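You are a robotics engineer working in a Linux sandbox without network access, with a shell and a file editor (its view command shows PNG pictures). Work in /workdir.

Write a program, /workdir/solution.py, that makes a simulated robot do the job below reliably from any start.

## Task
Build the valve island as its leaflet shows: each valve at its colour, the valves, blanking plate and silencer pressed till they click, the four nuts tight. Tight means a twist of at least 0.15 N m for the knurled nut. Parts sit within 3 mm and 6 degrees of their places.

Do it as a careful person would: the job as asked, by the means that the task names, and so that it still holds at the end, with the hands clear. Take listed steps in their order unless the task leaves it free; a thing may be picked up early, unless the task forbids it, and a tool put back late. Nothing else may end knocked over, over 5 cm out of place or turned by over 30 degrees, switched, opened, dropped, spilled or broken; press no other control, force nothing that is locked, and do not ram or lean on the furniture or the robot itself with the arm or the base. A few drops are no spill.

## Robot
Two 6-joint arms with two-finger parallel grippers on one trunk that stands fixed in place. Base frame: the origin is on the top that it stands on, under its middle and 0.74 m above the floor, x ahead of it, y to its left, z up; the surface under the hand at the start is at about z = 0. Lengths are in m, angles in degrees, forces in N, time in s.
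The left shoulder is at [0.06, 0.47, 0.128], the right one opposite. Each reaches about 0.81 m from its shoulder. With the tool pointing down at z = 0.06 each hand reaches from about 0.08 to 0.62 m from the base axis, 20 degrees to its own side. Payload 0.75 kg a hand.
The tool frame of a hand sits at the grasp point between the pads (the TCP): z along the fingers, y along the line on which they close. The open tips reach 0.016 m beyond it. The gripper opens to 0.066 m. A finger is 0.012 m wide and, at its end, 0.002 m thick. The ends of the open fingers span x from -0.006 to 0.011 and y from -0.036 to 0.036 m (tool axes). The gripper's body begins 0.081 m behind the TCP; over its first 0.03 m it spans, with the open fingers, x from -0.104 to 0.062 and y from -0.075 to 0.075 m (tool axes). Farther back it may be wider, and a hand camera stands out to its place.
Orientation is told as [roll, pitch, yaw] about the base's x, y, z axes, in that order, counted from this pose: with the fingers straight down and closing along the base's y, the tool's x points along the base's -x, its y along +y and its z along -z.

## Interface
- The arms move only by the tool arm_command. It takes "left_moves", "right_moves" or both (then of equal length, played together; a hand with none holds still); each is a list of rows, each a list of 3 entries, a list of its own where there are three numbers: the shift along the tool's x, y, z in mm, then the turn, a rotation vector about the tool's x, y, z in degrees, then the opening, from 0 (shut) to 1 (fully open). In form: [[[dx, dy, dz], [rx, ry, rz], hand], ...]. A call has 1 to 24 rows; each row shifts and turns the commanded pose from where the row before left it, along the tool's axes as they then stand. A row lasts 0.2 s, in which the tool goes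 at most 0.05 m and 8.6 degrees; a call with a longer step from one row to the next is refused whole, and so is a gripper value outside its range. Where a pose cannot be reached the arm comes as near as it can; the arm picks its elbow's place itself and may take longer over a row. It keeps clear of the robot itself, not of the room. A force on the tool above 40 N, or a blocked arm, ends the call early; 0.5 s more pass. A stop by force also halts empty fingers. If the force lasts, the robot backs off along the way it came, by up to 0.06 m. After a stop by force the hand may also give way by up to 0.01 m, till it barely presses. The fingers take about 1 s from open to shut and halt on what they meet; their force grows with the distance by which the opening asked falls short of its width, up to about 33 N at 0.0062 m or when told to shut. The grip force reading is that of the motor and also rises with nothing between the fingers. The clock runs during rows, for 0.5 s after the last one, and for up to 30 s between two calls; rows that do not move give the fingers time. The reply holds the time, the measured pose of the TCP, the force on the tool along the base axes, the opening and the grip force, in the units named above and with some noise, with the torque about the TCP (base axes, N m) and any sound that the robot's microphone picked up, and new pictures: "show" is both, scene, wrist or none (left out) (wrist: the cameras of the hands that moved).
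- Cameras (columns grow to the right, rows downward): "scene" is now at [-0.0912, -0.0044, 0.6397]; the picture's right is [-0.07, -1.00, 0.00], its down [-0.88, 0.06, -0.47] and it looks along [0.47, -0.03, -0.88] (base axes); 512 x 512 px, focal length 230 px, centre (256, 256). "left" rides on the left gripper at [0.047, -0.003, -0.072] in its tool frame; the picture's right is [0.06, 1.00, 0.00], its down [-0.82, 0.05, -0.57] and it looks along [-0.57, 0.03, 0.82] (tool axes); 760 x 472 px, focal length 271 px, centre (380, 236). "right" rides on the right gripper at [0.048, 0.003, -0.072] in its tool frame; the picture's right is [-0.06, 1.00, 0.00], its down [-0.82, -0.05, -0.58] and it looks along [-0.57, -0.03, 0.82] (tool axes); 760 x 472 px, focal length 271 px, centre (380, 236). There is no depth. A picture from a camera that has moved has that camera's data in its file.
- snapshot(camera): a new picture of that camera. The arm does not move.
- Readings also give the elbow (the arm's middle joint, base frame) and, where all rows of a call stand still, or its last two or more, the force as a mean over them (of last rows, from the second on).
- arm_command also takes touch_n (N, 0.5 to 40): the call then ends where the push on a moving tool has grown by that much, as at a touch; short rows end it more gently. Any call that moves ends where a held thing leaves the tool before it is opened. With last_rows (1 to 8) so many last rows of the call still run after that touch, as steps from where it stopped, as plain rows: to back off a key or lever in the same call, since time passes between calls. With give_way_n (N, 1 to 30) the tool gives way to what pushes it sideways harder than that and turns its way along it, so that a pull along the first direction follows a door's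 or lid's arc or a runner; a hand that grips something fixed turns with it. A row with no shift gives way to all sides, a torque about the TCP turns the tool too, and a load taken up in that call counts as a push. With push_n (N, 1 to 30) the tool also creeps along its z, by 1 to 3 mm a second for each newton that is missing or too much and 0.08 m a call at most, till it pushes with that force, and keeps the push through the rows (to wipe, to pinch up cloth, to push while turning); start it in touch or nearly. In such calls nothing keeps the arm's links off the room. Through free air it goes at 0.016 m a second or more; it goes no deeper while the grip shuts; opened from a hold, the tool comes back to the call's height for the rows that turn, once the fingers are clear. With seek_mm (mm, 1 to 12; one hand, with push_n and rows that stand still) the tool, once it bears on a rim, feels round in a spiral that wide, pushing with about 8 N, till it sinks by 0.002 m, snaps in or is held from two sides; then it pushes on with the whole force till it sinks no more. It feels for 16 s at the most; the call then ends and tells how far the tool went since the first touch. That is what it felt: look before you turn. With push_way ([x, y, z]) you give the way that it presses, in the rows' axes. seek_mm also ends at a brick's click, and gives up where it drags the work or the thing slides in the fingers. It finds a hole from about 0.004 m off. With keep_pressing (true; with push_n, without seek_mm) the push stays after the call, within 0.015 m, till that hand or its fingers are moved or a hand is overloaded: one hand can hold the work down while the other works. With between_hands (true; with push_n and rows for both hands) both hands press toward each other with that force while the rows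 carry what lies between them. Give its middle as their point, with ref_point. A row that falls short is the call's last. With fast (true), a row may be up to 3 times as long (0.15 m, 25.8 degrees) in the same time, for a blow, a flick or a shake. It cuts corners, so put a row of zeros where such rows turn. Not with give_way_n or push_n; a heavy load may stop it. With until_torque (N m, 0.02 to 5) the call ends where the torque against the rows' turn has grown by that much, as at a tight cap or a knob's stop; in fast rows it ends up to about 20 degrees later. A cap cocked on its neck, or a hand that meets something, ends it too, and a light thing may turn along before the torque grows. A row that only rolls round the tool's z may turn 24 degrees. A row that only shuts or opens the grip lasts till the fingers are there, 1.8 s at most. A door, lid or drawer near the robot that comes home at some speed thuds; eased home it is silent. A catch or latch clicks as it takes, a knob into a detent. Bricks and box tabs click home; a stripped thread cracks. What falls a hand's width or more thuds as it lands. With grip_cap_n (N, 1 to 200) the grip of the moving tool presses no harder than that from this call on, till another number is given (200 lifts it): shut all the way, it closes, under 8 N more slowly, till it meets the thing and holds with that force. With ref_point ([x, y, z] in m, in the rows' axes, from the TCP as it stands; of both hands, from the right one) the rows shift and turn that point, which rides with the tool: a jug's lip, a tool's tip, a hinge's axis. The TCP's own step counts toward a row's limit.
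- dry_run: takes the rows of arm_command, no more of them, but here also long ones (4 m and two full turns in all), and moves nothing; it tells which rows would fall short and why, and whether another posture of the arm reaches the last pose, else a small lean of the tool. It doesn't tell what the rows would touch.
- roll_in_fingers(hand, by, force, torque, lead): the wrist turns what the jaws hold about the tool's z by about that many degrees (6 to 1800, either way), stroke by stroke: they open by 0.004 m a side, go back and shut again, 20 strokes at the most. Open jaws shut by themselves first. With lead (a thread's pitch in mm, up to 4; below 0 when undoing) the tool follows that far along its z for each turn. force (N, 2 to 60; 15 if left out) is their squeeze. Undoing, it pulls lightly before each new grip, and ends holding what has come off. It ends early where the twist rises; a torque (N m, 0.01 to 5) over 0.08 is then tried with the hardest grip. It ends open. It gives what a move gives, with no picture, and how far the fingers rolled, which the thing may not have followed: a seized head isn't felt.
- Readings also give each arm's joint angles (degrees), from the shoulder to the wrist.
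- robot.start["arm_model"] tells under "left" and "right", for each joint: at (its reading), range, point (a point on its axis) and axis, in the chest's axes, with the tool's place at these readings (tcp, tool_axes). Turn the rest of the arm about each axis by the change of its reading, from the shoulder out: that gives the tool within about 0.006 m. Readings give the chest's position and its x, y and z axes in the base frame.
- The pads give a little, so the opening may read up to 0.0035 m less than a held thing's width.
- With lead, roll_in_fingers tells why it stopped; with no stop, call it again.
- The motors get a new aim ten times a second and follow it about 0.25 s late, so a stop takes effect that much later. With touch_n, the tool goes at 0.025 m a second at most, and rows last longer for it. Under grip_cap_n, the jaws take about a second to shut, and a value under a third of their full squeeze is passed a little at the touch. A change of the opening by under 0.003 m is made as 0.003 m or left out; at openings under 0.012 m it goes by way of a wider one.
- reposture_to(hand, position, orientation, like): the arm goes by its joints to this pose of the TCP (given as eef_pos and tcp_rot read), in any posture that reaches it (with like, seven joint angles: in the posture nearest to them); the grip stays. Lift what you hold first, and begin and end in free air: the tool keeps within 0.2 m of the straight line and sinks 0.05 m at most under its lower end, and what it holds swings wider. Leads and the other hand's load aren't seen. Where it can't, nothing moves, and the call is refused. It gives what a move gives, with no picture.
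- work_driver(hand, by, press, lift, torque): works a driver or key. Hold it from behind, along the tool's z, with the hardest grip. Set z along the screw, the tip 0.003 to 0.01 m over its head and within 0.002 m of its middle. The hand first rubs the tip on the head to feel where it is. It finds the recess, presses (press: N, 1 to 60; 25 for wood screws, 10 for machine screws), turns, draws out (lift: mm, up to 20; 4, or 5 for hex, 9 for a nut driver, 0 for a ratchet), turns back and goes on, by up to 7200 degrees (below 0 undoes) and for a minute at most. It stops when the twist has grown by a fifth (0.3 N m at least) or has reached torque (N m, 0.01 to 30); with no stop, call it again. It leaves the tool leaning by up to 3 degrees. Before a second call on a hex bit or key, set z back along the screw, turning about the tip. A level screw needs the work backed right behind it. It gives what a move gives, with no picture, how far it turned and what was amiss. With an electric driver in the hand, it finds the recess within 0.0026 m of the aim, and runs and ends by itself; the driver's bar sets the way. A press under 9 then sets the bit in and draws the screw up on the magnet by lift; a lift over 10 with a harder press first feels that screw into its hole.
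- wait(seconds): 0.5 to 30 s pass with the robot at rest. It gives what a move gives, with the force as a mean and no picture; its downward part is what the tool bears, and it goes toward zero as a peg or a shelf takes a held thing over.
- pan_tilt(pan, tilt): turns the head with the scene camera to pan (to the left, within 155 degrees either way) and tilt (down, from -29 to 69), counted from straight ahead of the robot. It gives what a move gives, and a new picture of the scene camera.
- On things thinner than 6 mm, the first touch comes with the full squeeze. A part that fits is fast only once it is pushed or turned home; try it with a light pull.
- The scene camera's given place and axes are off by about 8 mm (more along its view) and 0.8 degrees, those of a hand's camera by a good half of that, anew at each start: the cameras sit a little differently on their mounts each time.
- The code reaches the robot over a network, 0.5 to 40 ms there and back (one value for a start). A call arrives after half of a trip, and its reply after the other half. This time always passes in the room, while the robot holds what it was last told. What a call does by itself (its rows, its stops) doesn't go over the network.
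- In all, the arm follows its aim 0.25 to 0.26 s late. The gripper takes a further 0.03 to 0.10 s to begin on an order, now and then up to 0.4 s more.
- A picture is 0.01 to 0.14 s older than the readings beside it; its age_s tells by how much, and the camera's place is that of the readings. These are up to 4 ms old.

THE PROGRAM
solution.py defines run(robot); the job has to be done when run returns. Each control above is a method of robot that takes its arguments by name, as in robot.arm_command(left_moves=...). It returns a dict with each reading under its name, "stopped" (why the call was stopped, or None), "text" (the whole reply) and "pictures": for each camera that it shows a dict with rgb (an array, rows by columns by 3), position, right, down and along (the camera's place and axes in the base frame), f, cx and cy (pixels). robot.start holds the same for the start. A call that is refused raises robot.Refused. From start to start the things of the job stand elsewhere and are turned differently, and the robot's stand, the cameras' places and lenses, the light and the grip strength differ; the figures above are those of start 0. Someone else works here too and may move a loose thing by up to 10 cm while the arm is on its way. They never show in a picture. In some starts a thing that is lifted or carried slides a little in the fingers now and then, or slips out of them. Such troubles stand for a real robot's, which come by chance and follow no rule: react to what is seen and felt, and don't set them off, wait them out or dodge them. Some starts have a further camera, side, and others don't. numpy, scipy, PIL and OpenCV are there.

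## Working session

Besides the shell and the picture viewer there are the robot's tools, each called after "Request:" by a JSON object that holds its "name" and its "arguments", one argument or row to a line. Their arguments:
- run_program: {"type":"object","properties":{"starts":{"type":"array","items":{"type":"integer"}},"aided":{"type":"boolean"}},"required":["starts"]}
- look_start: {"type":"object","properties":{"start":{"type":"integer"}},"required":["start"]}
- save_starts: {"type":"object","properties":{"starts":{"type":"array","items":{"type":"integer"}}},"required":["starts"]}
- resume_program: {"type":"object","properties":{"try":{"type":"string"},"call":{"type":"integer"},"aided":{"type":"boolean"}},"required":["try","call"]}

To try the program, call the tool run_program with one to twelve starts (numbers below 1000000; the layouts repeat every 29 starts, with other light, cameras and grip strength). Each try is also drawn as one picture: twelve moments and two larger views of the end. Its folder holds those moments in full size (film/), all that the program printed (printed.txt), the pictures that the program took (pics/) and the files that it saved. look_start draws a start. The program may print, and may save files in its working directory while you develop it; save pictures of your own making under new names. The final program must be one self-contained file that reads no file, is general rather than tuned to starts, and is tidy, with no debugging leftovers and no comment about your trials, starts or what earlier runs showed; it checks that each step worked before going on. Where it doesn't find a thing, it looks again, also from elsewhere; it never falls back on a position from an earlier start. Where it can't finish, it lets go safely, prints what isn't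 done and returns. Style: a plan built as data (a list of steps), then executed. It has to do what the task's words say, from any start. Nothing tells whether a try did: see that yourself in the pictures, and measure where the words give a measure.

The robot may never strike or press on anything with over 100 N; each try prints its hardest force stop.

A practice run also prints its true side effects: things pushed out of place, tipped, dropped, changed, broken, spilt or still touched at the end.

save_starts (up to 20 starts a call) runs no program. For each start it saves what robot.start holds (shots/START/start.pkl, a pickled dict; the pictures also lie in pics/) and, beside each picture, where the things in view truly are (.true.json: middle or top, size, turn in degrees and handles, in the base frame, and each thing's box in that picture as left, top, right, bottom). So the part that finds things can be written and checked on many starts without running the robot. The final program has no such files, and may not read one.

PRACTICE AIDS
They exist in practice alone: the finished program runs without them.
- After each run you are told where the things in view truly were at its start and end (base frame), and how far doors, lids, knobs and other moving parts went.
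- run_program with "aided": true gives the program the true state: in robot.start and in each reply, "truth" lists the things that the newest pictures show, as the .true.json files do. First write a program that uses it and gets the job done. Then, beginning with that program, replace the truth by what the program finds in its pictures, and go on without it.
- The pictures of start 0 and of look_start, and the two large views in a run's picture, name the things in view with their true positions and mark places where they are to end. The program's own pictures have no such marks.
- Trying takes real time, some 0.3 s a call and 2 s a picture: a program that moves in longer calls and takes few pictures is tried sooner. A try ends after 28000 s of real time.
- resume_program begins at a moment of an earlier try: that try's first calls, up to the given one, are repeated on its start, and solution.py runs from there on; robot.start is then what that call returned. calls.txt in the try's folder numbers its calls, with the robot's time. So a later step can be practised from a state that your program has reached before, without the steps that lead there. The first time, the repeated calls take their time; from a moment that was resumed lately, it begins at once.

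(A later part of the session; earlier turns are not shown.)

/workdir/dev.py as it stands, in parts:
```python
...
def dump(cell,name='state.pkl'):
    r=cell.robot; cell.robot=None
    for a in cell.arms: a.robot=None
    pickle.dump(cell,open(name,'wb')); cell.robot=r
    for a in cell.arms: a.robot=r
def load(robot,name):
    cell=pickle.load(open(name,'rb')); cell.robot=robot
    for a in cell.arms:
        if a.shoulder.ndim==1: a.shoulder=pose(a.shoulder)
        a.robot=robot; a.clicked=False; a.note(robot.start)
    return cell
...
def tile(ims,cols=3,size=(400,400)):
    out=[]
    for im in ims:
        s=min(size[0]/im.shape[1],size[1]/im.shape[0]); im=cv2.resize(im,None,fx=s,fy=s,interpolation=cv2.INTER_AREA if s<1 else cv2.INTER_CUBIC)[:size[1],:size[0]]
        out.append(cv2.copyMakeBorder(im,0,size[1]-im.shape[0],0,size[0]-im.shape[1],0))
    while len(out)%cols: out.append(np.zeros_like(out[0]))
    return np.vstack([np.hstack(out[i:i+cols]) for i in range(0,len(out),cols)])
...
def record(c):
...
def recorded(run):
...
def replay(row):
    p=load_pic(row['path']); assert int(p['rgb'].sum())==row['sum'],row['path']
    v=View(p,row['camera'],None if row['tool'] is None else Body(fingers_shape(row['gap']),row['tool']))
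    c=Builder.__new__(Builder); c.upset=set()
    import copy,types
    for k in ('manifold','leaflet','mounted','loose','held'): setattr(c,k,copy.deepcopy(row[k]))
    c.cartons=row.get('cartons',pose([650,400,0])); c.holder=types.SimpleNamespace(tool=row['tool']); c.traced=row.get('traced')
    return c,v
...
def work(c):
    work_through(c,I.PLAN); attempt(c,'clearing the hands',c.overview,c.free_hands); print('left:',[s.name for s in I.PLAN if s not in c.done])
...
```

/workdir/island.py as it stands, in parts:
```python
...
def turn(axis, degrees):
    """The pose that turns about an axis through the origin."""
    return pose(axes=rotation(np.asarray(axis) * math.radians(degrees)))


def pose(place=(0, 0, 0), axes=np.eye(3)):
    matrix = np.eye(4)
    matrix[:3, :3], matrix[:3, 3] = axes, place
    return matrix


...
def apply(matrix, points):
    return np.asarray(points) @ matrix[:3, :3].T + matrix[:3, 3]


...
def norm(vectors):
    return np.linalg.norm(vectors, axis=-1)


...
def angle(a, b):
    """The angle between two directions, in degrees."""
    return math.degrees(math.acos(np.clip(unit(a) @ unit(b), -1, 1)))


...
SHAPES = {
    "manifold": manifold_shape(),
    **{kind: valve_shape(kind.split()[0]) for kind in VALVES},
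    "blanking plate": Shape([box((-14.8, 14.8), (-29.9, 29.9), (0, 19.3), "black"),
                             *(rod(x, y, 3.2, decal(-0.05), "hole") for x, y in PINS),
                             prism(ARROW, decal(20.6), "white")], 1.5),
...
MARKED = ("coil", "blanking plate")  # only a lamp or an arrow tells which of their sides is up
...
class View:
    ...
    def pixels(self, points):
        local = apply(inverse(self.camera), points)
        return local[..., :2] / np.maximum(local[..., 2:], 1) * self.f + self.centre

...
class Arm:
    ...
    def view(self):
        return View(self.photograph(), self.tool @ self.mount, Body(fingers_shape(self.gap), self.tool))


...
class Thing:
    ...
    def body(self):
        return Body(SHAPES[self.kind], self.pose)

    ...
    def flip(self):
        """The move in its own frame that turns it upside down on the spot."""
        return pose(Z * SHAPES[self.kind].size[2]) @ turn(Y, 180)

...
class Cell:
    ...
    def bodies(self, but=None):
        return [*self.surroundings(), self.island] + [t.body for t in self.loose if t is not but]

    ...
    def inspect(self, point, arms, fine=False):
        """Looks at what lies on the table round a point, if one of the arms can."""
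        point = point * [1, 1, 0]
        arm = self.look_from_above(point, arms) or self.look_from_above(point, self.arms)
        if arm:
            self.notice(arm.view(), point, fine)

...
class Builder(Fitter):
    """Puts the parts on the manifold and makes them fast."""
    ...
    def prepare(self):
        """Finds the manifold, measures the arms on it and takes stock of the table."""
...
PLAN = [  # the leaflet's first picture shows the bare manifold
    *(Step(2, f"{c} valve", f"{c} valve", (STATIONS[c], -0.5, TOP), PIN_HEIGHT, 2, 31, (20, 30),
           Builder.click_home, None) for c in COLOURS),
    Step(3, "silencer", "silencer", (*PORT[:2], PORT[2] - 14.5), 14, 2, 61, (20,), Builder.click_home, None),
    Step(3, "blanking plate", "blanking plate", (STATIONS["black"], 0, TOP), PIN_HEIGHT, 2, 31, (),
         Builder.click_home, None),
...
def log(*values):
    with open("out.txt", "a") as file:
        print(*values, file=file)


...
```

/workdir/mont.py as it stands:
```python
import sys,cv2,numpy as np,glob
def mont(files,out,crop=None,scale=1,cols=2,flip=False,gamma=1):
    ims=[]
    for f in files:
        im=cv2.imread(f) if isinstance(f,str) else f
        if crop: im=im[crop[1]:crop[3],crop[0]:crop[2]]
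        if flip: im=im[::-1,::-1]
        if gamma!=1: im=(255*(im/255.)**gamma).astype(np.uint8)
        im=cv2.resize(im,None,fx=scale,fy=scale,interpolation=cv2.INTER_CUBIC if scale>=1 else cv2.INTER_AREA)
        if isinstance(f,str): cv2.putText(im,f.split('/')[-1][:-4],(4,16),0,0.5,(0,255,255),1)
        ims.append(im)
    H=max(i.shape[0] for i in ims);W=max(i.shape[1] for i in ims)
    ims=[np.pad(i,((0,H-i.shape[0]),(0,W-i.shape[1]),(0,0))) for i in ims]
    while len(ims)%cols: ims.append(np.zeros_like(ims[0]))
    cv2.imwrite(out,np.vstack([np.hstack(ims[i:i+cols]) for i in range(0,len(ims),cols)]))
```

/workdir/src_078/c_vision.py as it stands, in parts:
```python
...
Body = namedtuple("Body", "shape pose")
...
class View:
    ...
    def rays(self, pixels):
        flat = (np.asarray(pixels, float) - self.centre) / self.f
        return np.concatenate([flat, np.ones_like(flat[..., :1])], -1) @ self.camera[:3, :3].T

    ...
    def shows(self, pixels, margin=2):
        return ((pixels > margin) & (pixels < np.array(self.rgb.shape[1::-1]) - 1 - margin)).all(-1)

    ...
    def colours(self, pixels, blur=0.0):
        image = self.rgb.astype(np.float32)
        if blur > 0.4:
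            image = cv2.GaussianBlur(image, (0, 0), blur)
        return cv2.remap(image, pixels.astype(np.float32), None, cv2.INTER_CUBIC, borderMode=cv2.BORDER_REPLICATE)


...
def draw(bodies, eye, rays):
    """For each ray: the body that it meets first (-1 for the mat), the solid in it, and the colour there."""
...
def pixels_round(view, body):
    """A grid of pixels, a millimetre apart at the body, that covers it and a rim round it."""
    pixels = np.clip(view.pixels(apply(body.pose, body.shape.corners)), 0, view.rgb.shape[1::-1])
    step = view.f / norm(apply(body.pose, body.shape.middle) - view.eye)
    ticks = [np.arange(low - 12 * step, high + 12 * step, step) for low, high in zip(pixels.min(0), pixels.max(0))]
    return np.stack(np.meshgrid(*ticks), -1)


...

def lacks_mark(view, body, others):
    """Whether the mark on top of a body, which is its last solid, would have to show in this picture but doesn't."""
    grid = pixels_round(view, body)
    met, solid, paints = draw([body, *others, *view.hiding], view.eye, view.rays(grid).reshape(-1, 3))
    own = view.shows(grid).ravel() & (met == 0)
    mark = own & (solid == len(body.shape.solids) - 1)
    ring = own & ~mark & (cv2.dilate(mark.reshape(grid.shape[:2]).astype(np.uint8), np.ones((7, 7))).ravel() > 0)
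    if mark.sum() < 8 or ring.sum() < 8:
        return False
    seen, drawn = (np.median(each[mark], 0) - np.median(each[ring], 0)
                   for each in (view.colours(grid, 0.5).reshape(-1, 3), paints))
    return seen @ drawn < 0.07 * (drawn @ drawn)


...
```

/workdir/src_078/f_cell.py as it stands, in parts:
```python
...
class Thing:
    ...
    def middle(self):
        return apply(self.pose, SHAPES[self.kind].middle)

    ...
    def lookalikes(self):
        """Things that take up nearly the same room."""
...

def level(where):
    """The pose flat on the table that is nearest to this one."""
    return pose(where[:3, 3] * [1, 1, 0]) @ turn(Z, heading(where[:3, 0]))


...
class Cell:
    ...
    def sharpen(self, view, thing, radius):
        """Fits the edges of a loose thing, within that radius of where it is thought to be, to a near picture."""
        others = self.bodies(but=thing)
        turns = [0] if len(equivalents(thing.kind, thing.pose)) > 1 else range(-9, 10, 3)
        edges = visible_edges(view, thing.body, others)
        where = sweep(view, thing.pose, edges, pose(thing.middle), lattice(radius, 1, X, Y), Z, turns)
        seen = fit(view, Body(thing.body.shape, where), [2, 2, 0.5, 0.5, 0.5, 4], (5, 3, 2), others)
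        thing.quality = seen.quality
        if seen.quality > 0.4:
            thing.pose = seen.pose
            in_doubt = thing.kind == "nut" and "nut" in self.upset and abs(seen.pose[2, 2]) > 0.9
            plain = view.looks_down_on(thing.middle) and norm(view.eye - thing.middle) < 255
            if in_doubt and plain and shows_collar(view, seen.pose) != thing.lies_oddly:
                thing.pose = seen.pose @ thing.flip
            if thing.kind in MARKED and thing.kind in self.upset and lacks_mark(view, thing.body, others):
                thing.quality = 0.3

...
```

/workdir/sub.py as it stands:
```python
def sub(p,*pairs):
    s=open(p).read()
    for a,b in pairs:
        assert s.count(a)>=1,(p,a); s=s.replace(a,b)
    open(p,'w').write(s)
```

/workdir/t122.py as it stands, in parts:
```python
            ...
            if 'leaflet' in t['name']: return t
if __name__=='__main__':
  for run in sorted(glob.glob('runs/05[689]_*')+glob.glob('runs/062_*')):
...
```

View /workdir/v/a.png

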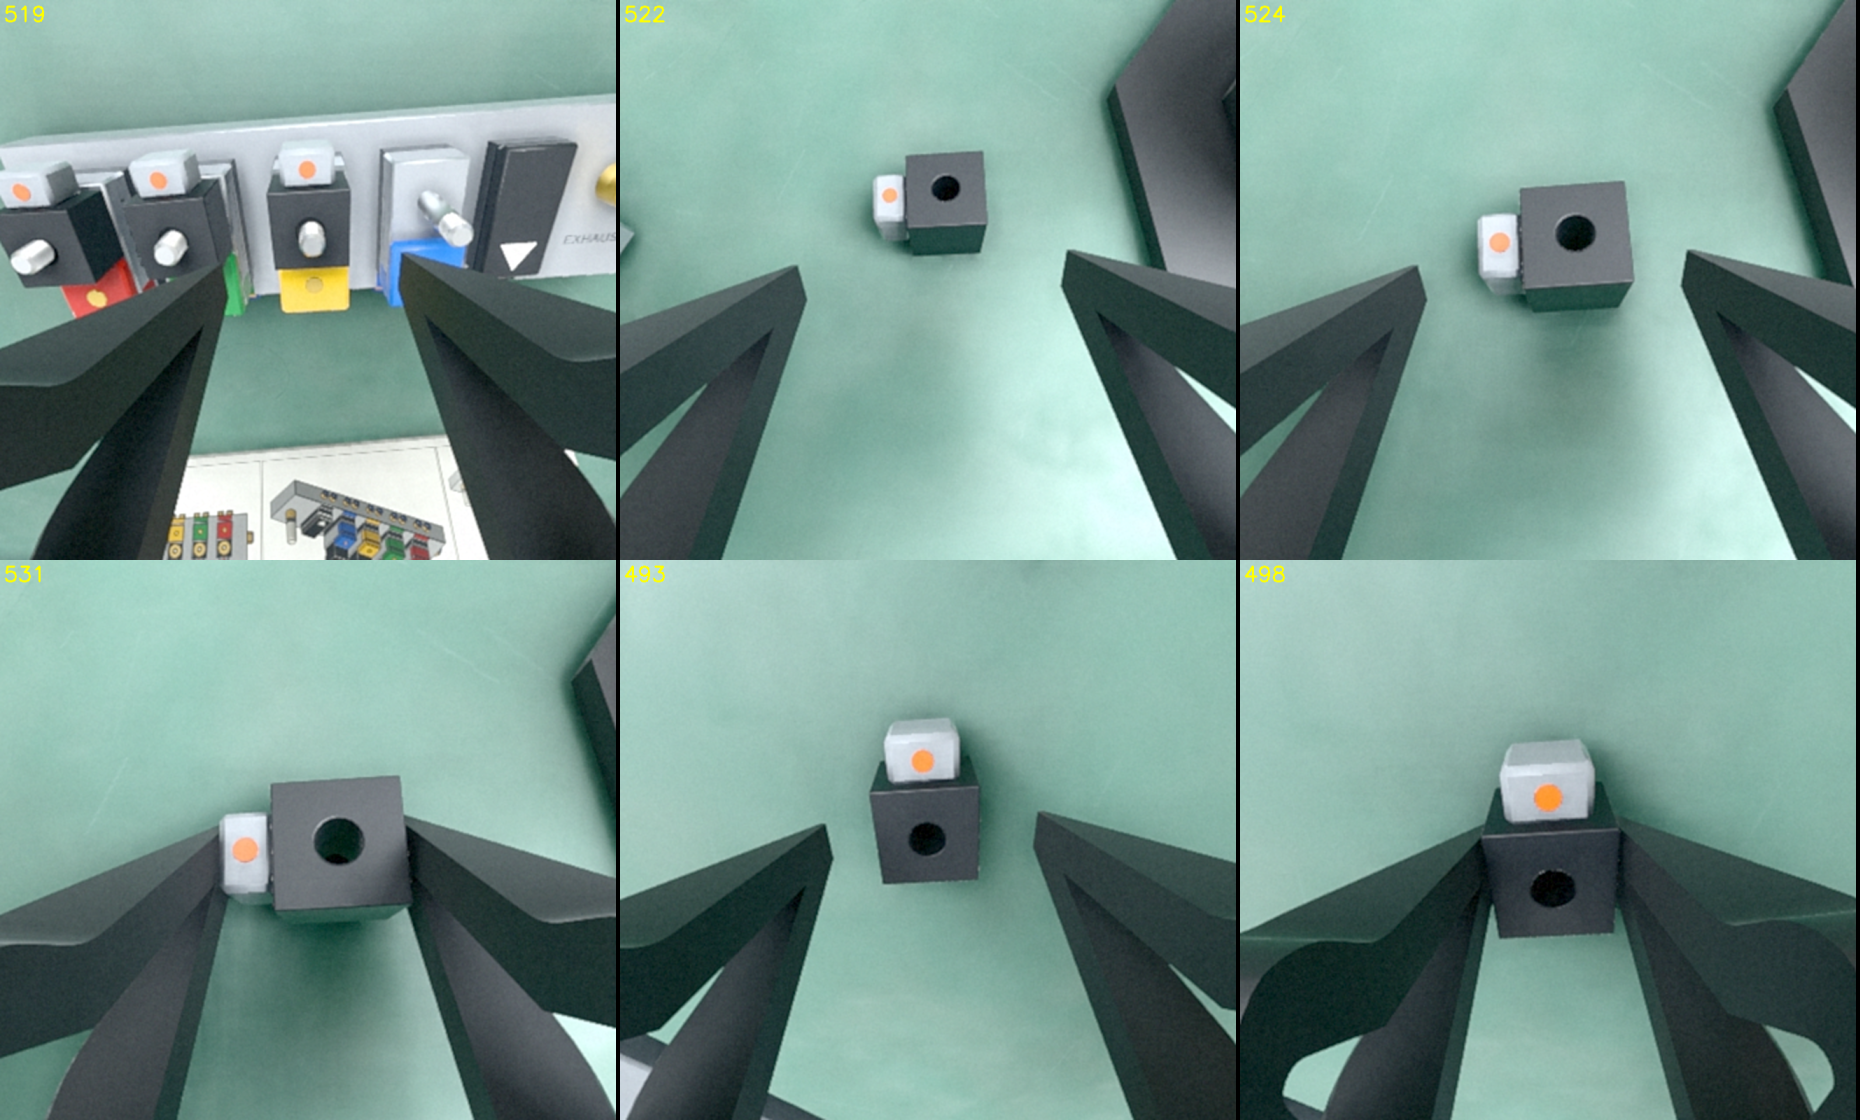

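```bash
cd /workdir; grep -n "def pixels_round" -A12 src/c_vision.py; cat > t140.py <<'E'
from dev import *
import sys,copy
I.log=lambda *a:None
def ratio(view, body, others):
    grid = pixels_round(view, body)
    met, solid, paints = draw([body, *others, *view.hiding], view.eye, view.rays(grid).reshape(-1, 3))
    own = view.shows(grid).ravel() & (met == 0)
    mark = own & (solid == len(body.shape.solids) - 1)
    ring = own & ~mark & (cv2.dilate(mark.reshape(grid.shape[:2]).astype(np.uint8), np.ones((7, 7))).ravel() > 0)
    if mark.sum() < 8 or ring.sum() < 8: return np.nan,mark.sum()
    seen, drawn = (np.median(each[mark], 0) - np.median(each[ring], 0) for each in (view.colours(grid, 0.5).reshape(-1, 3), paints))
    return seen @ drawn/(drawn @ drawn),mark.sum()
if __name__=='__main__':
  out=[]
  runs=sorted(r for p in ('058','059','062','073','077') for r in glob.glob(f'runs/{p}_*'))[int(sys.argv[1])::2]
  for run in runs:
    try: rows=recorded(run)
    except Exception as e: print(run,e); continue
    for i,row in enumerate(rows[:-1]):
        if row['side']=='scene': continue
        nxt=rows[i+1]; todo=[t for t in nxt['loose'] if t.kind in MARKED and t.quality>0.48 and not any(o.kind==t.kind and np.allclose(o.pose,t.pose) for o in row['loose'])]
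        if not todo: continue
        try: c,v=replay(row)
        except AssertionError: continue
        c.loose=nxt['loose']
        for t in todo:
            if norm(v.eye-t.middle)>340: continue
            o=c.bodies(but=t)
            twins=[t.flip] if t.kind=='coil' else [turn(Z,180),t.flip,t.flip@turn(Z,180)]
            out.append((run,i,row['path'],t.kind,t.pose,t.quality,norm(v.eye-t.middle),angle(v.eye-t.middle,Z),*ratio(v,t.body,o),[ratio(v,Body(t.body.shape,t.pose@w),o)[0] for w in twins]))
  pickle.dump(out,open(f'mk{sys.argv[1]}.pkl','wb'))
E
(python t140.py 0 & python t140.py 1; wait) 2>&1 | tail -5
python - <<'E'
from dev import *
R=pickle.load(open('mk0.pkl','rb'))+pickle.load(open('mk1.pkl','rb'))
for k in MARKED:
    for lo,hi in ((0,150),(150,220),(220,340)):
        r=[x for x in R if x[3]==k and x[4][2,2]>.9 and lo<x[6]<=hi]; a=np.array([x[8] for x in r]); tw=np.array([x[10] for x in r])
        if len(r): print(k,lo,hi,len(r),'nan',np.isnan(a).sum(),'own',np.nanpercentile(a,[0,1,5,50,100]).round(2),'twin',np.sort(tw[~np.isnan(tw)])[[0,-3,-2,-1]] if (~np.isnan(tw)).sum()>3 else tw[~np.isnan(tw)])
for x in R:
    if x[4][2,2]<.9 or x[8]<.15: print(x[0][5:],x[1],x[3],x[4][2,:3].round(),round(x[5],2),round(x[6]),round(x[7]),round(x[8],2),x[9],np.round(x[10],2))
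E
```

```text
287:def pixels_round(view, body):
288-    """A grid of pixels, a millimetre apart at the body, that covers it and a rim round it."""
289-    pixels = np.clip(view.pixels(apply(body.pose, body.shape.corners)), 0, view.rgb.shape[1::-1])
290-    step = view.f / norm(apply(body.pose, body.shape.middle) - view.eye)
291-    ticks = [np.arange(low - 12 * step, high + 12 * step, step) for low, high in zip(pixels.min(0), pixels.max(0))]
292-    return np.stack(np.meshgrid(*ticks), -1)
293-
294-
295-def presence(view, body, others):
296-    """The share of the body's place that looks more like the body than like a gap."""
297-    grid = pixels_round(view, body)
298-    rays = view.rays(grid).reshape(-1, 3)
299-    met, _, there = draw([body, *others, *view.hiding], view.eye, rays)
coil 0 150 27 nan 0 own [-0.42 -0.41 -0.35  0.01  0.99] twin []
coil 150 220 359 nan 0 own [0.1  0.25 0.47 0.7  1.05] twin []
coil 220 340 6 nan 0 own [-0.    0.02  0.1   0.44  0.71] twin []
blanking plate 0 150 4 nan 0 own [-0.   -0.    0.    0.12  1.06] twin [-0.01 -0.    0.    0.01]
blanking plate 150 220 115 nan 0 own [-0.02 -0.01 -0.    1.    1.29] twin [-0.02  0.01  0.01  0.01]
blanking plate 220 340 43 nan 0 own [-0.14 -0.08 -0.01  0.    0.96] twin [-0.02  0.    0.01  0.01]
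058_start93 92 coil [0. 0. 1.] 0.5 122 23 0.01 37 [nan]
058_start95 101 coil [0. 0. 1.] 0.5 117 13 -0.12 29 [nan]
062_start107 68 blanking plate [0. 0. 1.] 0.5 118 24 0.02 163 [0.01  nan  nan]
062_start109 74 coil [ 0. -0.  1.] 0.65 205 25 0.12 25 [nan]
062_start109 75 coil [-0. -0.  1.] 0.67 182 35 0.1 25 [nan]
062_start111 81 coil [0. 0. 1.] 0.5 117 27 -0.02 20 [nan]
073_start125 102 coil [0. 0. 1.] 0.5 114 16 -0.04 28 [nan]
077_start137 95 coil [0. 0. 1.] 0.5 110 14 -0.42 31 [nan]
058_start92 82 coil [0. 0. 1.] 0.5 120 21 -0.13 37 [nan]
058_start96 98 coil [0. 0. 1.] 0.5 110 11 -0.07 31 [nan]
059_start105 69 blanking plate [-1.  0.  0.] 0.56 188 7 nan 1 [  nan -0.16   nan]
059_start105 73 blanking plate [-0. -0.  1.] 0.48 191 11 -0.0 139 [0.01  nan  nan]
059_start105 79 blanking plate [0. 0. 1.] 0.75 234 36 -0.0 188 [-0. nan nan]
059_start105 86 blanking plate [-0. -0.  1.] 0.73 257 43 0.0 85 [-0.01   nan   nan]
059_start105 89 blanking plate [-0.  0.  1.] 0.63 194 23 -0.0 134 [-0.01   nan   nan]
059_start105 92 blanking plate [ 0. -0.  1.] 0.5 231 12 -0.01 169 [-0. nan nan]
059_start105 95 blanking plate [-0. -0. -1.] 0.54 230 10 nan 0 [ nan 0.   0.01]
059_start105 98 blanking plate [-0.  0.  1.] 0.62 192 27 0.0 164 [-0.01   nan   nan]
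059_start105 103 blanking plate [ 0. -0.  1.] 0.78 229 34 0.0 107 [-0. nan nan]
059_start105 106 blanking plate [0. 0. 1.] 0.58 234 20 0.01 166 [-0.02   nan   nan]
059_start105 109 blanking plate [0. 0. 1.] 0.6 233 26 0.0 131 [ 0. nan nan]
059_start105 112 blanking plate [-1.  0.  0.] 0.52 189 6 nan 1 [nan nan nan]
059_start105 114 blanking plate [-0.  0.  1.] 0.61 193 19 0.0 142 [-0.02   nan   nan]
059_start105 117 blanking plate [0. 0. 1.] 0.68 197 43 -0.0 102 [ 0. nan nan]
059_start105 120 blanking plate [ 0.  1. -0.] 0.53 168 8 nan 0 [  nan  0.02 -0.04]
059_start105 123 blanking plate [-0.  0.  1.] 0.48 190 10 0.01 194 [-0. nan nan]
059_start105 129 blanking plate [0. 0. 1.] 0.72 284 37 -0.0 103 [ 0. nan nan]
059_start105 133 blanking plate [-0.  0.  1.] 0.54 243 21 0.01 183 [-0.01   nan   nan]
059_start105 136 blanking plate [-0.  0.  1.] 0.64 194 23 0.0 137 [-0. nan nan]
059_start105 139 blanking plate [-0.  0.  1.] 0.59 231 13 0.0 140 [-0.01   nan   nan]
059_start105 142 blanking plate [ 0. -0. -1.] 0.51 231 10 nan 0 [  nan -0.    0.01]
059_start105 143 blanking plate [-0.  1.  0.] 0.57 129 10 nan 0 [nan nan nan]
059_start105 146 blanking plate [-0.  0.  1.] 0.63 192 28 -0.0 158 [-0.01   nan   nan]
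059_start105 149 blanking plate [-0. -0.  1.] 0.72 235 43 0.0 110 [-0.01   nan   nan]
059_start105 153 blanking plate [ 0. -1. -0.] 0.55 207 3 nan 0 [ nan  nan 0.03]
059_start105 160 blanking plate [ 0. -0.  1.] 0.53 233 35 0.0 347 [-0. nan nan]
059_start105 163 blanking plate [-0.  0.  1.] 0.57 232 21 0.0 164 [-0.02   nan   nan]
059_start105 166 blanking plate [ 0.  0. -1.] 0.68 231 26 nan 0 [nan  0.  0.]
059_start105 171 blanking plate [0. 0. 1.] 0.72 194 43 -0.01 98 [ 0. nan nan]
059_start105 174 blanking plate [-0.  1. -0.] 0.54 170 8 0.07 11 [-0.08   nan   nan]
059_start105 175 blanking plate [0. 0. 1.] 0.56 168 13 -0.02 158 [ 0. nan nan]
059_start105 178 blanking plate [0. 0. 1.] 0.5 195 11 0.01 190 [-0. nan nan]
059_start105 182 blanking plate [0. 0. 1.] 0.7 225 39 0.01 109 [-0.01   nan   nan]
059_start105 185 blanking plate [ 0.  0. -1.] 0.5 235 12 nan 0 [  nan  0.   -0.01]
059_start105 188 blanking plate [-0.  0.  1.] 0.63 196 24 0.0 140 [-0. nan nan]
059_start105 191 blanking plate [-0.  0.  1.] 0.52 231 12 0.0 142 [-0.01   nan   nan]
059_start105 195 blanking plate [-0. -0.  1.] 0.58 204 31 0.0 222 [-0. nan nan]
059_start105 198 blanking plate [ 0. -0.  1.] 0.63 196 28 -0.01 114 [ 0. nan nan]
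059_start105 201 blanking plate [0. 0. 1.] 0.73 237 44 -0.0 90 [ 0. nan nan]
059_start105 206 blanking plate [ 0. -0.  1.] 0.88 266 31 -0.0 98 [-0. nan nan]
059_start105 209 blanking plate [-0.  0. -1.] 0.5 232 10 nan 0 [ nan 0.01 0.01]
059_start105 210 blanking plate [-0. -0. -1.] 0.5 152 12 nan 0 [ nan 0.02 0.02]
059_start105 212 blanking plate [-1. -0. -0.] 0.53 188 5 nan 5 [nan nan nan]
059_start105 213 blanking plate [-0.  0. -1.] 0.48 159 16 nan 0 [nan  0. -0.]
059_start105 215 blanking plate [-0.  0.  1.] 0.66 232 25 0.0 167 [-0.01   nan   nan]
059_start105 218 blanking plate [0. 0. 1.] 0.54 232 27 0.0 127 [ 0. nan nan]
059_start105 221 blanking plate [ 0. -0.  1.] 0.68 198 43 -0.0 97 [ 0. nan nan]
059_start105 225 blanking plate [-0.  0. -1.] 0.49 214 29 nan 0 [ nan 0.01 0.01]
059_start105 228 blanking plate [-0. -0. -1.] 0.54 194 11 nan 0 [  nan  0.01 -0.  ]
059_start105 232 blanking plate [ 0. -0.  1.] 0.76 260 37 -0.01 91 [ 0. nan nan]
059_start105 235 blanking plate [-0.  0.  1.] 0.49 231 13 0.01 165 [-0.01   nan   nan]
059_start105 238 blanking plate [-0.  0.  1.] 0.63 193 24 0.0 138 [-0. nan nan]
059_start105 241 blanking plate [-0.  0.  1.] 0.55 230 13 0.0 142 [-0.01   nan   nan]
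059_start105 244 blanking plate [ 0.  0. -1.] 0.51 230 10 nan 0 [ nan 0.   0.01]
059_start105 247 blanking plate [ 0. -0.  1.] 0.63 193 27 -0.01 115 [ 0. nan nan]
059_start105 250 blanking plate [0. 0. 1.] 0.73 236 43 -0.01 104 [ 0. nan nan]
059_start105 255 blanking plate [ 0. -0.  1.] 0.81 241 43 -0.0 78 [-0. nan nan]
059_start105 262 blanking plate [ 0. -0.  1.] 0.9 244 39 -0.14 55 [ 0. nan nan]
059_start105 265 blanking plate [-0.  0.  1.] 0.64 232 25 0.01 165 [-0.01   nan   nan]
059_start105 268 blanking plate [-0.  0.  1.] 0.51 233 27 0.0 142 [ 0. nan nan]
059_start105 269 blanking plate [ 0. -0. -1.] 0.48 156 2 nan 0 [ nan 0.01 0.01]
059_start105 273 blanking plate [-0.  0.  1.] 0.79 247 33 0.0 161 [-0.01   nan   nan]
059_start105 276 blanking plate [0. 0. 1.] 0.71 195 43 -0.0 95 [ 0. nan nan]
059_start105 279 blanking plate [ 0. -1. -0.] 0.59 170 8 -0.09 21 [0.09  nan  nan]
059_start105 280 blanking plate [-0. -0.  1.] 0.57 166 13 0.0 157 [-0.01   nan   nan]
059_start105 283 blanking plate [ 0.  0. -1.] 0.53 191 12 nan 0 [  nan  0.01 -0.  ]
059_start105 289 blanking plate [-0. -0.  1.] 0.67 262 29 0.0 180 [-0. nan nan]
059_start105 292 blanking plate [-1. -0.  0.] 0.62 228 10 nan 0 [  nan -0.16 -0.25]
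059_start105 294 blanking plate [-0. -0.  1.] 0.58 191 26 -0.0 114 [-0. nan nan]
059_start105 297 blanking plate [ 0. -0.  1.] 0.66 195 24 -0.01 145 [ 0. nan nan]
059_start105 300 blanking plate [-0.  0.  1.] 0.52 233 12 0.0 142 [-0.01   nan   nan]
059_start105 305 blanking plate [ 0. -0.  1.] 0.87 277 39 -0.0 81 [-0. nan nan]
059_start105 308 blanking plate [ 0. -0.  1.] 0.63 195 27 -0.0 115 [ 0. nan nan]
059_start105 311 blanking plate [0. 0. 1.] 0.72 235 44 -0.0 88 [-0. nan nan]
059_start105 316 blanking plate [ 0. -0. -1.] 0.55 256 33 nan 0 [nan -0.  0.]
059_start105 319 blanking plate [ 0. -0. -1.] 0.49 232 9 nan 0 [ nan 0.01 0.01]
059_start105 322 blanking plate [-0.  0.  1.] 0.64 236 25 0.01 165 [-0.01   nan   nan]
059_start105 325 blanking plate [ 0. -0.  1.] 0.51 233 26 0.0 134 [0.01  nan  nan]
059_start105 329 blanking plate [-0.  0.  1.] 0.72 248 43 0.0 166 [-0.01   nan   nan]
059_start105 332 blanking plate [0. 0. 1.] 0.71 195 43 -0.01 96 [ 0. nan nan]
059_start105 336 blanking plate [0. 0. 1.] 0.7 227 39 0.0 108 [-0.01   nan   nan]
059_start105 339 blanking plate [0. 0. 1.] 0.49 193 11 0.01 184 [-0. nan nan]
059_start105 343 blanking plate [ 0. -0.  1.] 0.87 267 49 -0.01 72 [ 0. nan nan]
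059_start105 346 blanking plate [-1. -0. -0.] 0.63 228 10 0.12 17 [0.08  nan  nan]
059_start105 349 blanking plate [-0.  0.  1.] 0.64 195 23 -0.0 140 [-0. nan nan]
059_start105 352 blanking plate [-0.  0.  1.] 0.51 234 12 0.0 144 [-0.01   nan   nan]
059_start105 355 blanking plate [ 0.  0. -1.] 0.55 230 10 nan 0 [  nan -0.    0.01]
059_start105 356 blanking plate [-0. -1. -0.] 0.54 130 8 nan 0 [  nan -0.35   nan]
059_start105 359 blanking plate [-0. -0.  1.] 0.64 194 28 0.0 163 [-0. nan nan]
059_start105 362 blanking plate [ 0. -0.  1.] 0.76 237 43 -0.0 92 [ 0. nan nan]
059_start105 366 blanking plate [-0.  0.  1.] 0.54 241 20 0.01 183 [-0.02   nan   nan]
059_start105 369 blanking plate [-0. -0. -1.] 0.5 232 10 nan 0 [ nan 0.   0.01]
059_start105 372 blanking plate [-0.  0.  1.] 0.65 235 25 0.01 166 [-0.01   nan   nan]
059_start105 375 blanking plate [ 0. -0.  1.] 0.54 234 27 0.0 127 [0.01  nan  nan]
059_start105 378 blanking plate [-1.  0.  0.] 0.56 186 6 nan 2 [  nan -0.14   nan]
059_start105 380 blanking plate [ 0. -0.  1.] 0.54 234 23 0.0 131 [ 0. nan nan]
059_start105 383 blanking plate [0. 0. 1.] 0.71 198 42 -0.0 102 [ 0. nan nan]
059_start105 387 blanking plate [-0.  0.  1.] 0.61 205 30 0.0 214 [-0. nan nan]
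059_start105 390 blanking plate [0. 0. 1.] 0.5 192 10 0.01 194 [-0. nan nan]
059_start105 394 blanking plate [ 0. -0. -1.] 0.48 218 27 nan 0 [ nan 0.01 0.  ]
059_start105 395 blanking plate [ 0. -0. -1.] 0.5 152 11 nan 0 [ nan 0.02 0.02]
059_start105 397 blanking plate [-0.  0.  1.] 0.6 193 22 0.0 143 [-0. nan nan]
059_start105 427 coil [0. 0. 1.] 0.5 114 11 -0.03 29 [nan]
059_start99 100 coil [0. 0. 1.] 0.5 106 13 -0.34 30 [nan]
062_start108 99 coil [0. 0. 1.] 0.5 113 15 -0.05 30 [nan]
062_start114 103 coil [0. 0. 1.] 0.5 120 12 -0.18 30 [nan]
073_start124 101 coil [0. 0. 1.] 0.5 126 11 -0.15 30 [nan]
073_start126 61 coil [ 0. -0.  1.] 0.85 247 41 -0.0 66 [nan]
073_start128 94 coil [0. 0. 1.] 0.5 117 11 -0.35 32 [nan]
077_start134 65 blanking plate [0. 0. 1.] 0.5 126 23 -0.0 99 [-0.01   nan   nan]
077_start134 101 coil [0. 0. 1.] 0.5 127 10 -0.18 30 [nan]
```

```bash
cd /workdir; python - <<'E'
from dev import *
R=pickle.load(open('mk0.pkl','rb'))+pickle.load(open('mk1.pkl','rb'))
R=[x for x in R if x[5]!=0.5 and '059_start105' not in x[0]]
ims=[]
for k in MARKED:
    r=sorted([x for x in R if x[3]==k and not np.isnan(x[8])],key=lambda x:x[8]); print(k,len(r),np.round([x[8] for x in r[:10]],2))
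    for x in r[:6 if k=='coil' else 2]:
        c,v=replay(recorded(x[0])[x[1]]); b=Body(SHAPES[k],x[4])
        px=v.pixels(apply(b.pose,b.shape.corners)); lo=np.maximum(px.min(0)-12,0).astype(int); hi=(px.max(0)+12).astype(int)
        im=cv2.resize(v.rgb[lo[1]:hi[1],lo[0]:hi[0],::-1],(300,300),interpolation=cv2.INTER_CUBIC).copy()
        m=(v.pixels(apply(b.pose,b.shape.centres[-1]))-lo+.5)*300/(np.minimum(hi,v.rgb.shape[1::-1])-lo); cv2.circle(im,tuple(m.astype(int).tolist()),22,(255,0,255),1)
        cv2.putText(im,f'{x[0][5:]} {x[1]} {x[8]:.2f}',(3,14),0,.5,(0,255,255),1); ims.append(im)
cv2.imwrite('v/a.png',tile(ims,4,(300,300)))
E
```

```text
coil 365 [-0.    0.1   0.12  0.2   0.24  0.26  0.26  0.28  0.29  0.3 ]
blanking plate 85 [0.48 0.52 0.78 0.81 0.85 0.85 0.87 0.88 0.9  0.91]
```

View /workdir/v/a.png

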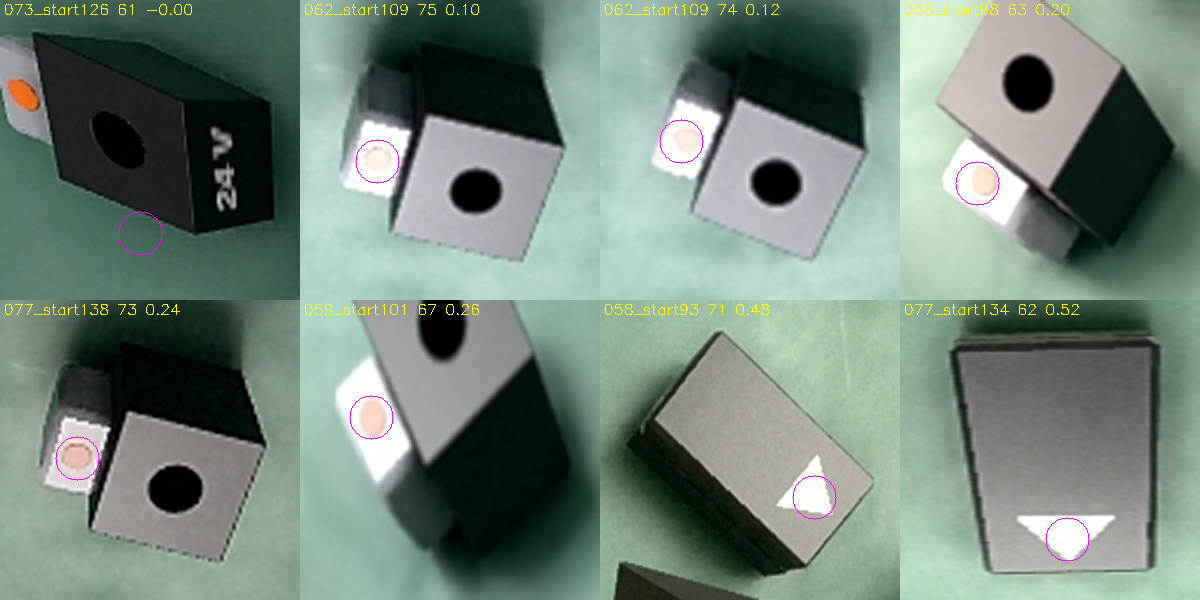

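```bash
cd /workdir; python - <<'E'
from sub import sub
sub('src/c_vision.py',
 ('''def lacks_mark(view, body, others):
    """Whether the mark on top of a body, which is its last solid, would have to show in this picture but doesn't."""
''','''def mark_contrast(view, body, others):
    """How clearly the mark on top of a body, its last solid, shows: 1 as drawn, 0 not at all, nan if it is hidden."""
'''),
 ('''    if mark.sum() < 8 or ring.sum() < 8:
        return False
''','''    if mark.sum() < 8 or ring.sum() < 8:
        return np.nan
'''),
 ("    return seen @ drawn < 0.07 * (drawn @ drawn)\n","    return seen @ drawn / (drawn @ drawn)\n"))
sub('src/f_cell.py',
 ('''

def level(where):''','''
    def belied_by_mark(self, view, others):
        """Whether the picture shows no mark where this thing's would be or, if that is hidden, a lookalike's."""
        own = mark_contrast(view, self.body, others)
        log("   mark", self.kind, self.middle.round(), self.pose[2, :3].round(), round(own, 2))
        if np.isnan(own):
            return any(mark_contrast(view, other.body, others) > 0.2 for other in self.lookalikes())
        return own < 0.06


def level(where):'''),
 ("            if thing.kind in MARKED and thing.kind in self.upset and lacks_mark(view, thing.body, others):\n",
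  "            if thing.kind in MARKED and thing.belied_by_mark(view, others):\n"))
E
grep -n lacks_mark src/*.py; sh build.sh; sed -n '495,506p;530,545p' runs/079_start149/calls.txt | tr '\n' ';'; grep -n snapshot runs/079_start149/calls.txt | awk -F: '$1>470 && $1<570' | tr '\n' ';'
cat > solution.py <<'E'
import sys; sys.path.insert(0,'/workdir')
from dev import *
def run(robot):
    r=robot.pan_tilt(pan=0,tilt=60); robot.start=dict(r,pictures={s:robot.snapshot(camera=s)['pictures'][s] for s in ('left','right')})
    c=Builder(robot); record(c); c.mounted=PLAN[:9]; c.done=PLAN[:9]
    c.manifold=pose([316,-107,0])@turn(Z,97)
    c.prepare(); mark(c,'ready')
    del I.PLAN[10:]
    work(c)
E
```

```text
495 859.9 s arm_command;496 859.9 s snapshot;497 863.9 s arm_command;498 863.9 s snapshot;499 865.1 s arm_command;500 865.9 s reposture_to;501 866.7 s reposture_to;502 867.5 s reposture_to;503 868.2 s reposture_to;504 870.0 s arm_command;505 870.0 s snapshot;506 871.6 s arm_command;530 907.7 s snapshot;531 909.6 s arm_command;532 909.6 s snapshot;533 911.1 s reposture_to;534 911.9 s reposture_to;535 912.6 s reposture_to;536 913.4 s reposture_to;537 914.5 s arm_command;538 915.7 s arm_command;539 916.8 s arm_command;540 917.9 s arm_command;541 919.1 s arm_command;542 920.2 s arm_command;543 921.3 s arm_command;544 922.1 s reposture_to;545 923.5 s arm_command;471:471 819.7 s snapshot;474:474 827.5 s snapshot;476:476 831.1 s snapshot;483:483 837.0 s snapshot;487:487 844.9 s snapshot;496:496 859.9 s snapshot;498:498 863.9 s snapshot;505:505 870.0 s snapshot;509:509 877.9 s snapshot;517:517 891.1 s snapshot;519:519 893.3 s snapshot;526:526 899.2 s snapshot;530:530 907.7 s snapshot;532:532 909.6 s snapshot;547:547 925.8 s snapshot;549:549 931.1 s snapshot;552:552 941.9 s snapshot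;554:554 945.4 s snapshot;559:559 950.2 s snapshot;562:562 956.6 s snapshot;564:564 958.4 s snapshot;
```

Request:
{"name": "resume_program", "arguments": {
  "try": "079_start149",
  "call": 516
}}

```text
start 149: the program ran to its end; ended at 1173 s after 133 calls; force stops 0; side effects: none; picture: runs/080_start149/film.png
truly, at the start (base frame, m): valve manifold middle [0.317, -0.107, 0.025], turned 97.0 degrees; solenoid coil middle [0.422, -0.141, 0.014], turned -167.0 degrees; solenoid coil middle [0.438, -0.484, 0.014], turned 53.0 degrees; solenoid coil middle [0.191, -0.337, 0.014], turned -52.0 degrees; solenoid coil middle [0.25, -0.444, 0.014], turned -111.0 degrees; red valve middle [0.273, 0.262, 0.015], turned 26.0 degrees; knurled nut middle [0.245, 0.122, 0.007], turned 143.0 degrees; green valve middle [0.124, 0.081, 0.015], turned -44.0 degrees; knurled nut middle [0.235, 0.177, 0.007], turned 92.0 degrees; yellow valve middle [0.199, 0.366, 0.015], turned -54.0 degrees; knurled nut middle [0.374, 0.208, 0.007], turned 71.0 degrees; blue valve middle [0.158, 0.221, 0.015], turned -177.0 degrees; knurled nut middle [0.484, 0.379, 0.007], turned -106.0 degrees; silencer middle [0.435, -0.342, 0.009], turned -16.0 degrees; blanking plate middle [0.28, -0.336, 0.01], turned -11.0 degrees; valve island leaflet middle [0.622, -0.079, 0.133], turned -80.0 degrees
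truly, at the end (base frame, m): valve manifold middle [0.317, -0.107, 0.025], turned 97.0 degrees; solenoid coil middle [0.308, -0.214, 0.08], turned 97.0 degrees; solenoid coil middle [0.295, -0.119, 0.08], turned 97.0 degrees; solenoid coil middle [0.289, -0.071, 0.08], turned 97.0 degrees; solenoid coil middle [0.301, -0.167, 0.08], turned 99.0 degrees; red valve middle [0.327, -0.212, 0.07], turned 97.0 degrees; knurled nut middle [0.245, 0.122, 0.007], turned 143.0 degrees; green valve middle [0.321, -0.164, 0.07], turned 97.0 degrees; knurled nut middle [0.235, 0.177, 0.007], turned 92.0 degrees; yellow valve middle [0.315, -0.116, 0.07], turned 97.0 degrees; knurled nut middle [0.374, 0.208, 0.007], turned 71.0 degrees; blue valve middle [0.309, -0.069, 0.07], turned 98.0 degrees; knurled nut middle [0.484, 0.379, 0.007], turned -106.0 degrees; silencer middle [0.289, 0.027, 0.063], turned -173.0 degrees; blanking plate middle [0.303, -0.021, 0.044], turned 97.0 degrees; silencer holder middle [0.38, -0.405, 0.009], turned -90.0 degrees
left: []
```

```bash
cd /workdir; grep -E "mark |move|identify|TROUBLE|STEP|MARK|present" runs/080_start149/out.txt | cut -c1-140
```

```text
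MARK ready 1058.9
STEP blue coil
   mark coil [ 246. -301.   14.] [-0.  0.  1.] 0.01
   mark coil [ 246. -301.   14.] [-0.  0.  1.] 0.01
   mark coil [ 246. -301.   14.] [-0.  0.  1.] 0.01
   mark coil [ 237. -301.   14.] [0. 0. 1.] 0.0
   mark coil [ 238. -310.   14.] [ 0. -0.  1.] -0.0
   mark coil [ 246. -309.   14.] [-0. -0.  1.] 0.01
   mark coil [ 246. -301.   14.] [ 0.  0. -1.] nan
   identify [ 247. -299.    0.] coil [ 246. -301.   14.] [1.   7.65] 0.84
move coil [ 246. -301.   14.] right 67.3 40 lean 45 [ 247. -315.   14.]
   mark coil [ 246. -300.   14.] [-0.  0. -1.] nan
   mark blanking plate [ 145. -415.   10.] [-0. -0.  1.] nan
   identify [ 168. -414.    0.] green valve [ 132. -425.   15.] [0.   8.06] 0.29
   mark coil [ 246. -300.   14.] [ 0.  0. -1.] nan
move coil [ 247. -299.   14.] right 20.4 40 lean 45 [ 247. -294.    0.]
   mark coil [ 246. -299.   14.] [ 1.  0. -0.] 0.68
   mark coil [ 247. -299.   13.] [1. 0. 0.] nan
move coil [ 246. -298.   14.] right 0.7 28 lean 0 None
   mark coil [ 246. -298.   14.] [ 0. -0.  1.] 0.9
   mark coil [ 246. -298.   13.] [-0. -0.  1.] 1.08
   present 0.73 1.7 -0.47
MARK blue_coil 1168.3
```

```bash
cd /workdir; cat > solution.py <<'E'
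import sys; sys.path.insert(0,'/workdir')
from dev import *
def run(robot):
    r=robot.pan_tilt(pan=0,tilt=60); robot.start=dict(r,pictures={s:robot.snapshot(camera=s)['pictures'][s] for s in ('left','right')})
    c=Builder(robot); record(c); c.mounted=PLAN[:9]; c.done=PLAN[:9]
    c.manifold=pose([316,-107,0])@turn(Z,97)
    c.prepare(); mark(c,'ready')
    t=[t for t in c.loose if t.kind=='coil'][0]; c.inspect(t.middle,c.arms)
    t=[t for t in c.loose if t.kind=='coil'][0]; t.pose=t.pose@t.flip; log('flipped belief',t.quality)
    del I.PLAN[10:]
    work(c)
E
```

```text
(no output)
```

Request:
{"name": "resume_program", "arguments": {
  "try": "079_start149",
  "call": 473
}}

```text
start 149: the program crashed; ended at 986 s after 52 calls; force stops 0; side effects: none; picture: runs/081_start149/film.png
truly, at the start (base frame, m): valve manifold middle [0.317, -0.107, 0.025], turned 97.0 degrees; solenoid coil middle [0.422, -0.141, 0.014], turned -167.0 degrees; solenoid coil middle [0.438, -0.484, 0.014], turned 53.0 degrees; solenoid coil middle [0.191, -0.337, 0.014], turned -52.0 degrees; solenoid coil middle [0.25, -0.444, 0.014], turned -111.0 degrees; red valve middle [0.273, 0.262, 0.015], turned 26.0 degrees; knurled nut middle [0.245, 0.122, 0.007], turned 143.0 degrees; green valve middle [0.124, 0.081, 0.015], turned -44.0 degrees; knurled nut middle [0.235, 0.177, 0.007], turned 92.0 degrees; yellow valve middle [0.199, 0.366, 0.015], turned -54.0 degrees; knurled nut middle [0.374, 0.208, 0.007], turned 71.0 degrees; blue valve middle [0.158, 0.221, 0.015], turned -177.0 degrees; knurled nut middle [0.484, 0.379, 0.007], turned -106.0 degrees; silencer middle [0.435, -0.342, 0.009], turned -16.0 degrees; blanking plate middle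 [0.28, -0.336, 0.01], turned -11.0 degrees; valve island leaflet middle [0.622, -0.079, 0.133], turned -80.0 degrees
truly, at the end (base frame, m): valve manifold middle [0.317, -0.107, 0.025], turned 97.0 degrees; solenoid coil middle [0.308, -0.214, 0.08], turned 97.0 degrees; solenoid coil middle [0.295, -0.119, 0.08], turned 97.0 degrees; solenoid coil middle [0.191, -0.337, 0.014], turned -52.0 degrees; solenoid coil middle [0.301, -0.167, 0.08], turned 99.0 degrees; red valve middle [0.327, -0.212, 0.07], turned 97.0 degrees; knurled nut middle [0.245, 0.122, 0.007], turned 143.0 degrees; green valve middle [0.321, -0.164, 0.07], turned 97.0 degrees; knurled nut middle [0.235, 0.177, 0.007], turned 92.0 degrees; yellow valve middle [0.315, -0.116, 0.07], turned 97.0 degrees; knurled nut middle [0.374, 0.208, 0.007], turned 71.0 degrees; blue valve middle [0.309, -0.069, 0.07], turned 98.0 degrees; knurled nut middle [0.484, 0.379, 0.007], turned -106.0 degrees; silencer middle [0.289, 0.027, 0.063], turned -173.0 degrees; blanking plate middle [0.303, -0.021, 0.044], turned 97.0 degrees; silencer holder middle [0.38, -0.405, 0.009], turned -90.0 degrees
Traceback (most recent call last):
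  File "solution.py", line 7, in run
    c.prepare(); mark(c,'ready')
    ~~~~~~~~~^^
  File "/workdir/island.py", line 2185, in prepare
    self.measure_arms()
    ~~~~~~~~~~~~~~~~~^^
  File "/workdir/island.py", line 1301, in measure_arms
    raise Trouble(f"the {arm.side} camera saw too little of the manifold")
island.Trouble: the right camera saw too little of the manifold
```

```bash
cd /workdir; grep -E "mark |move|identify|TROUBLE|STEP|MARK|present|belief" runs/081_start149/out.txt | cut -c1-140 | tail -22
```

```text
(no output)
```

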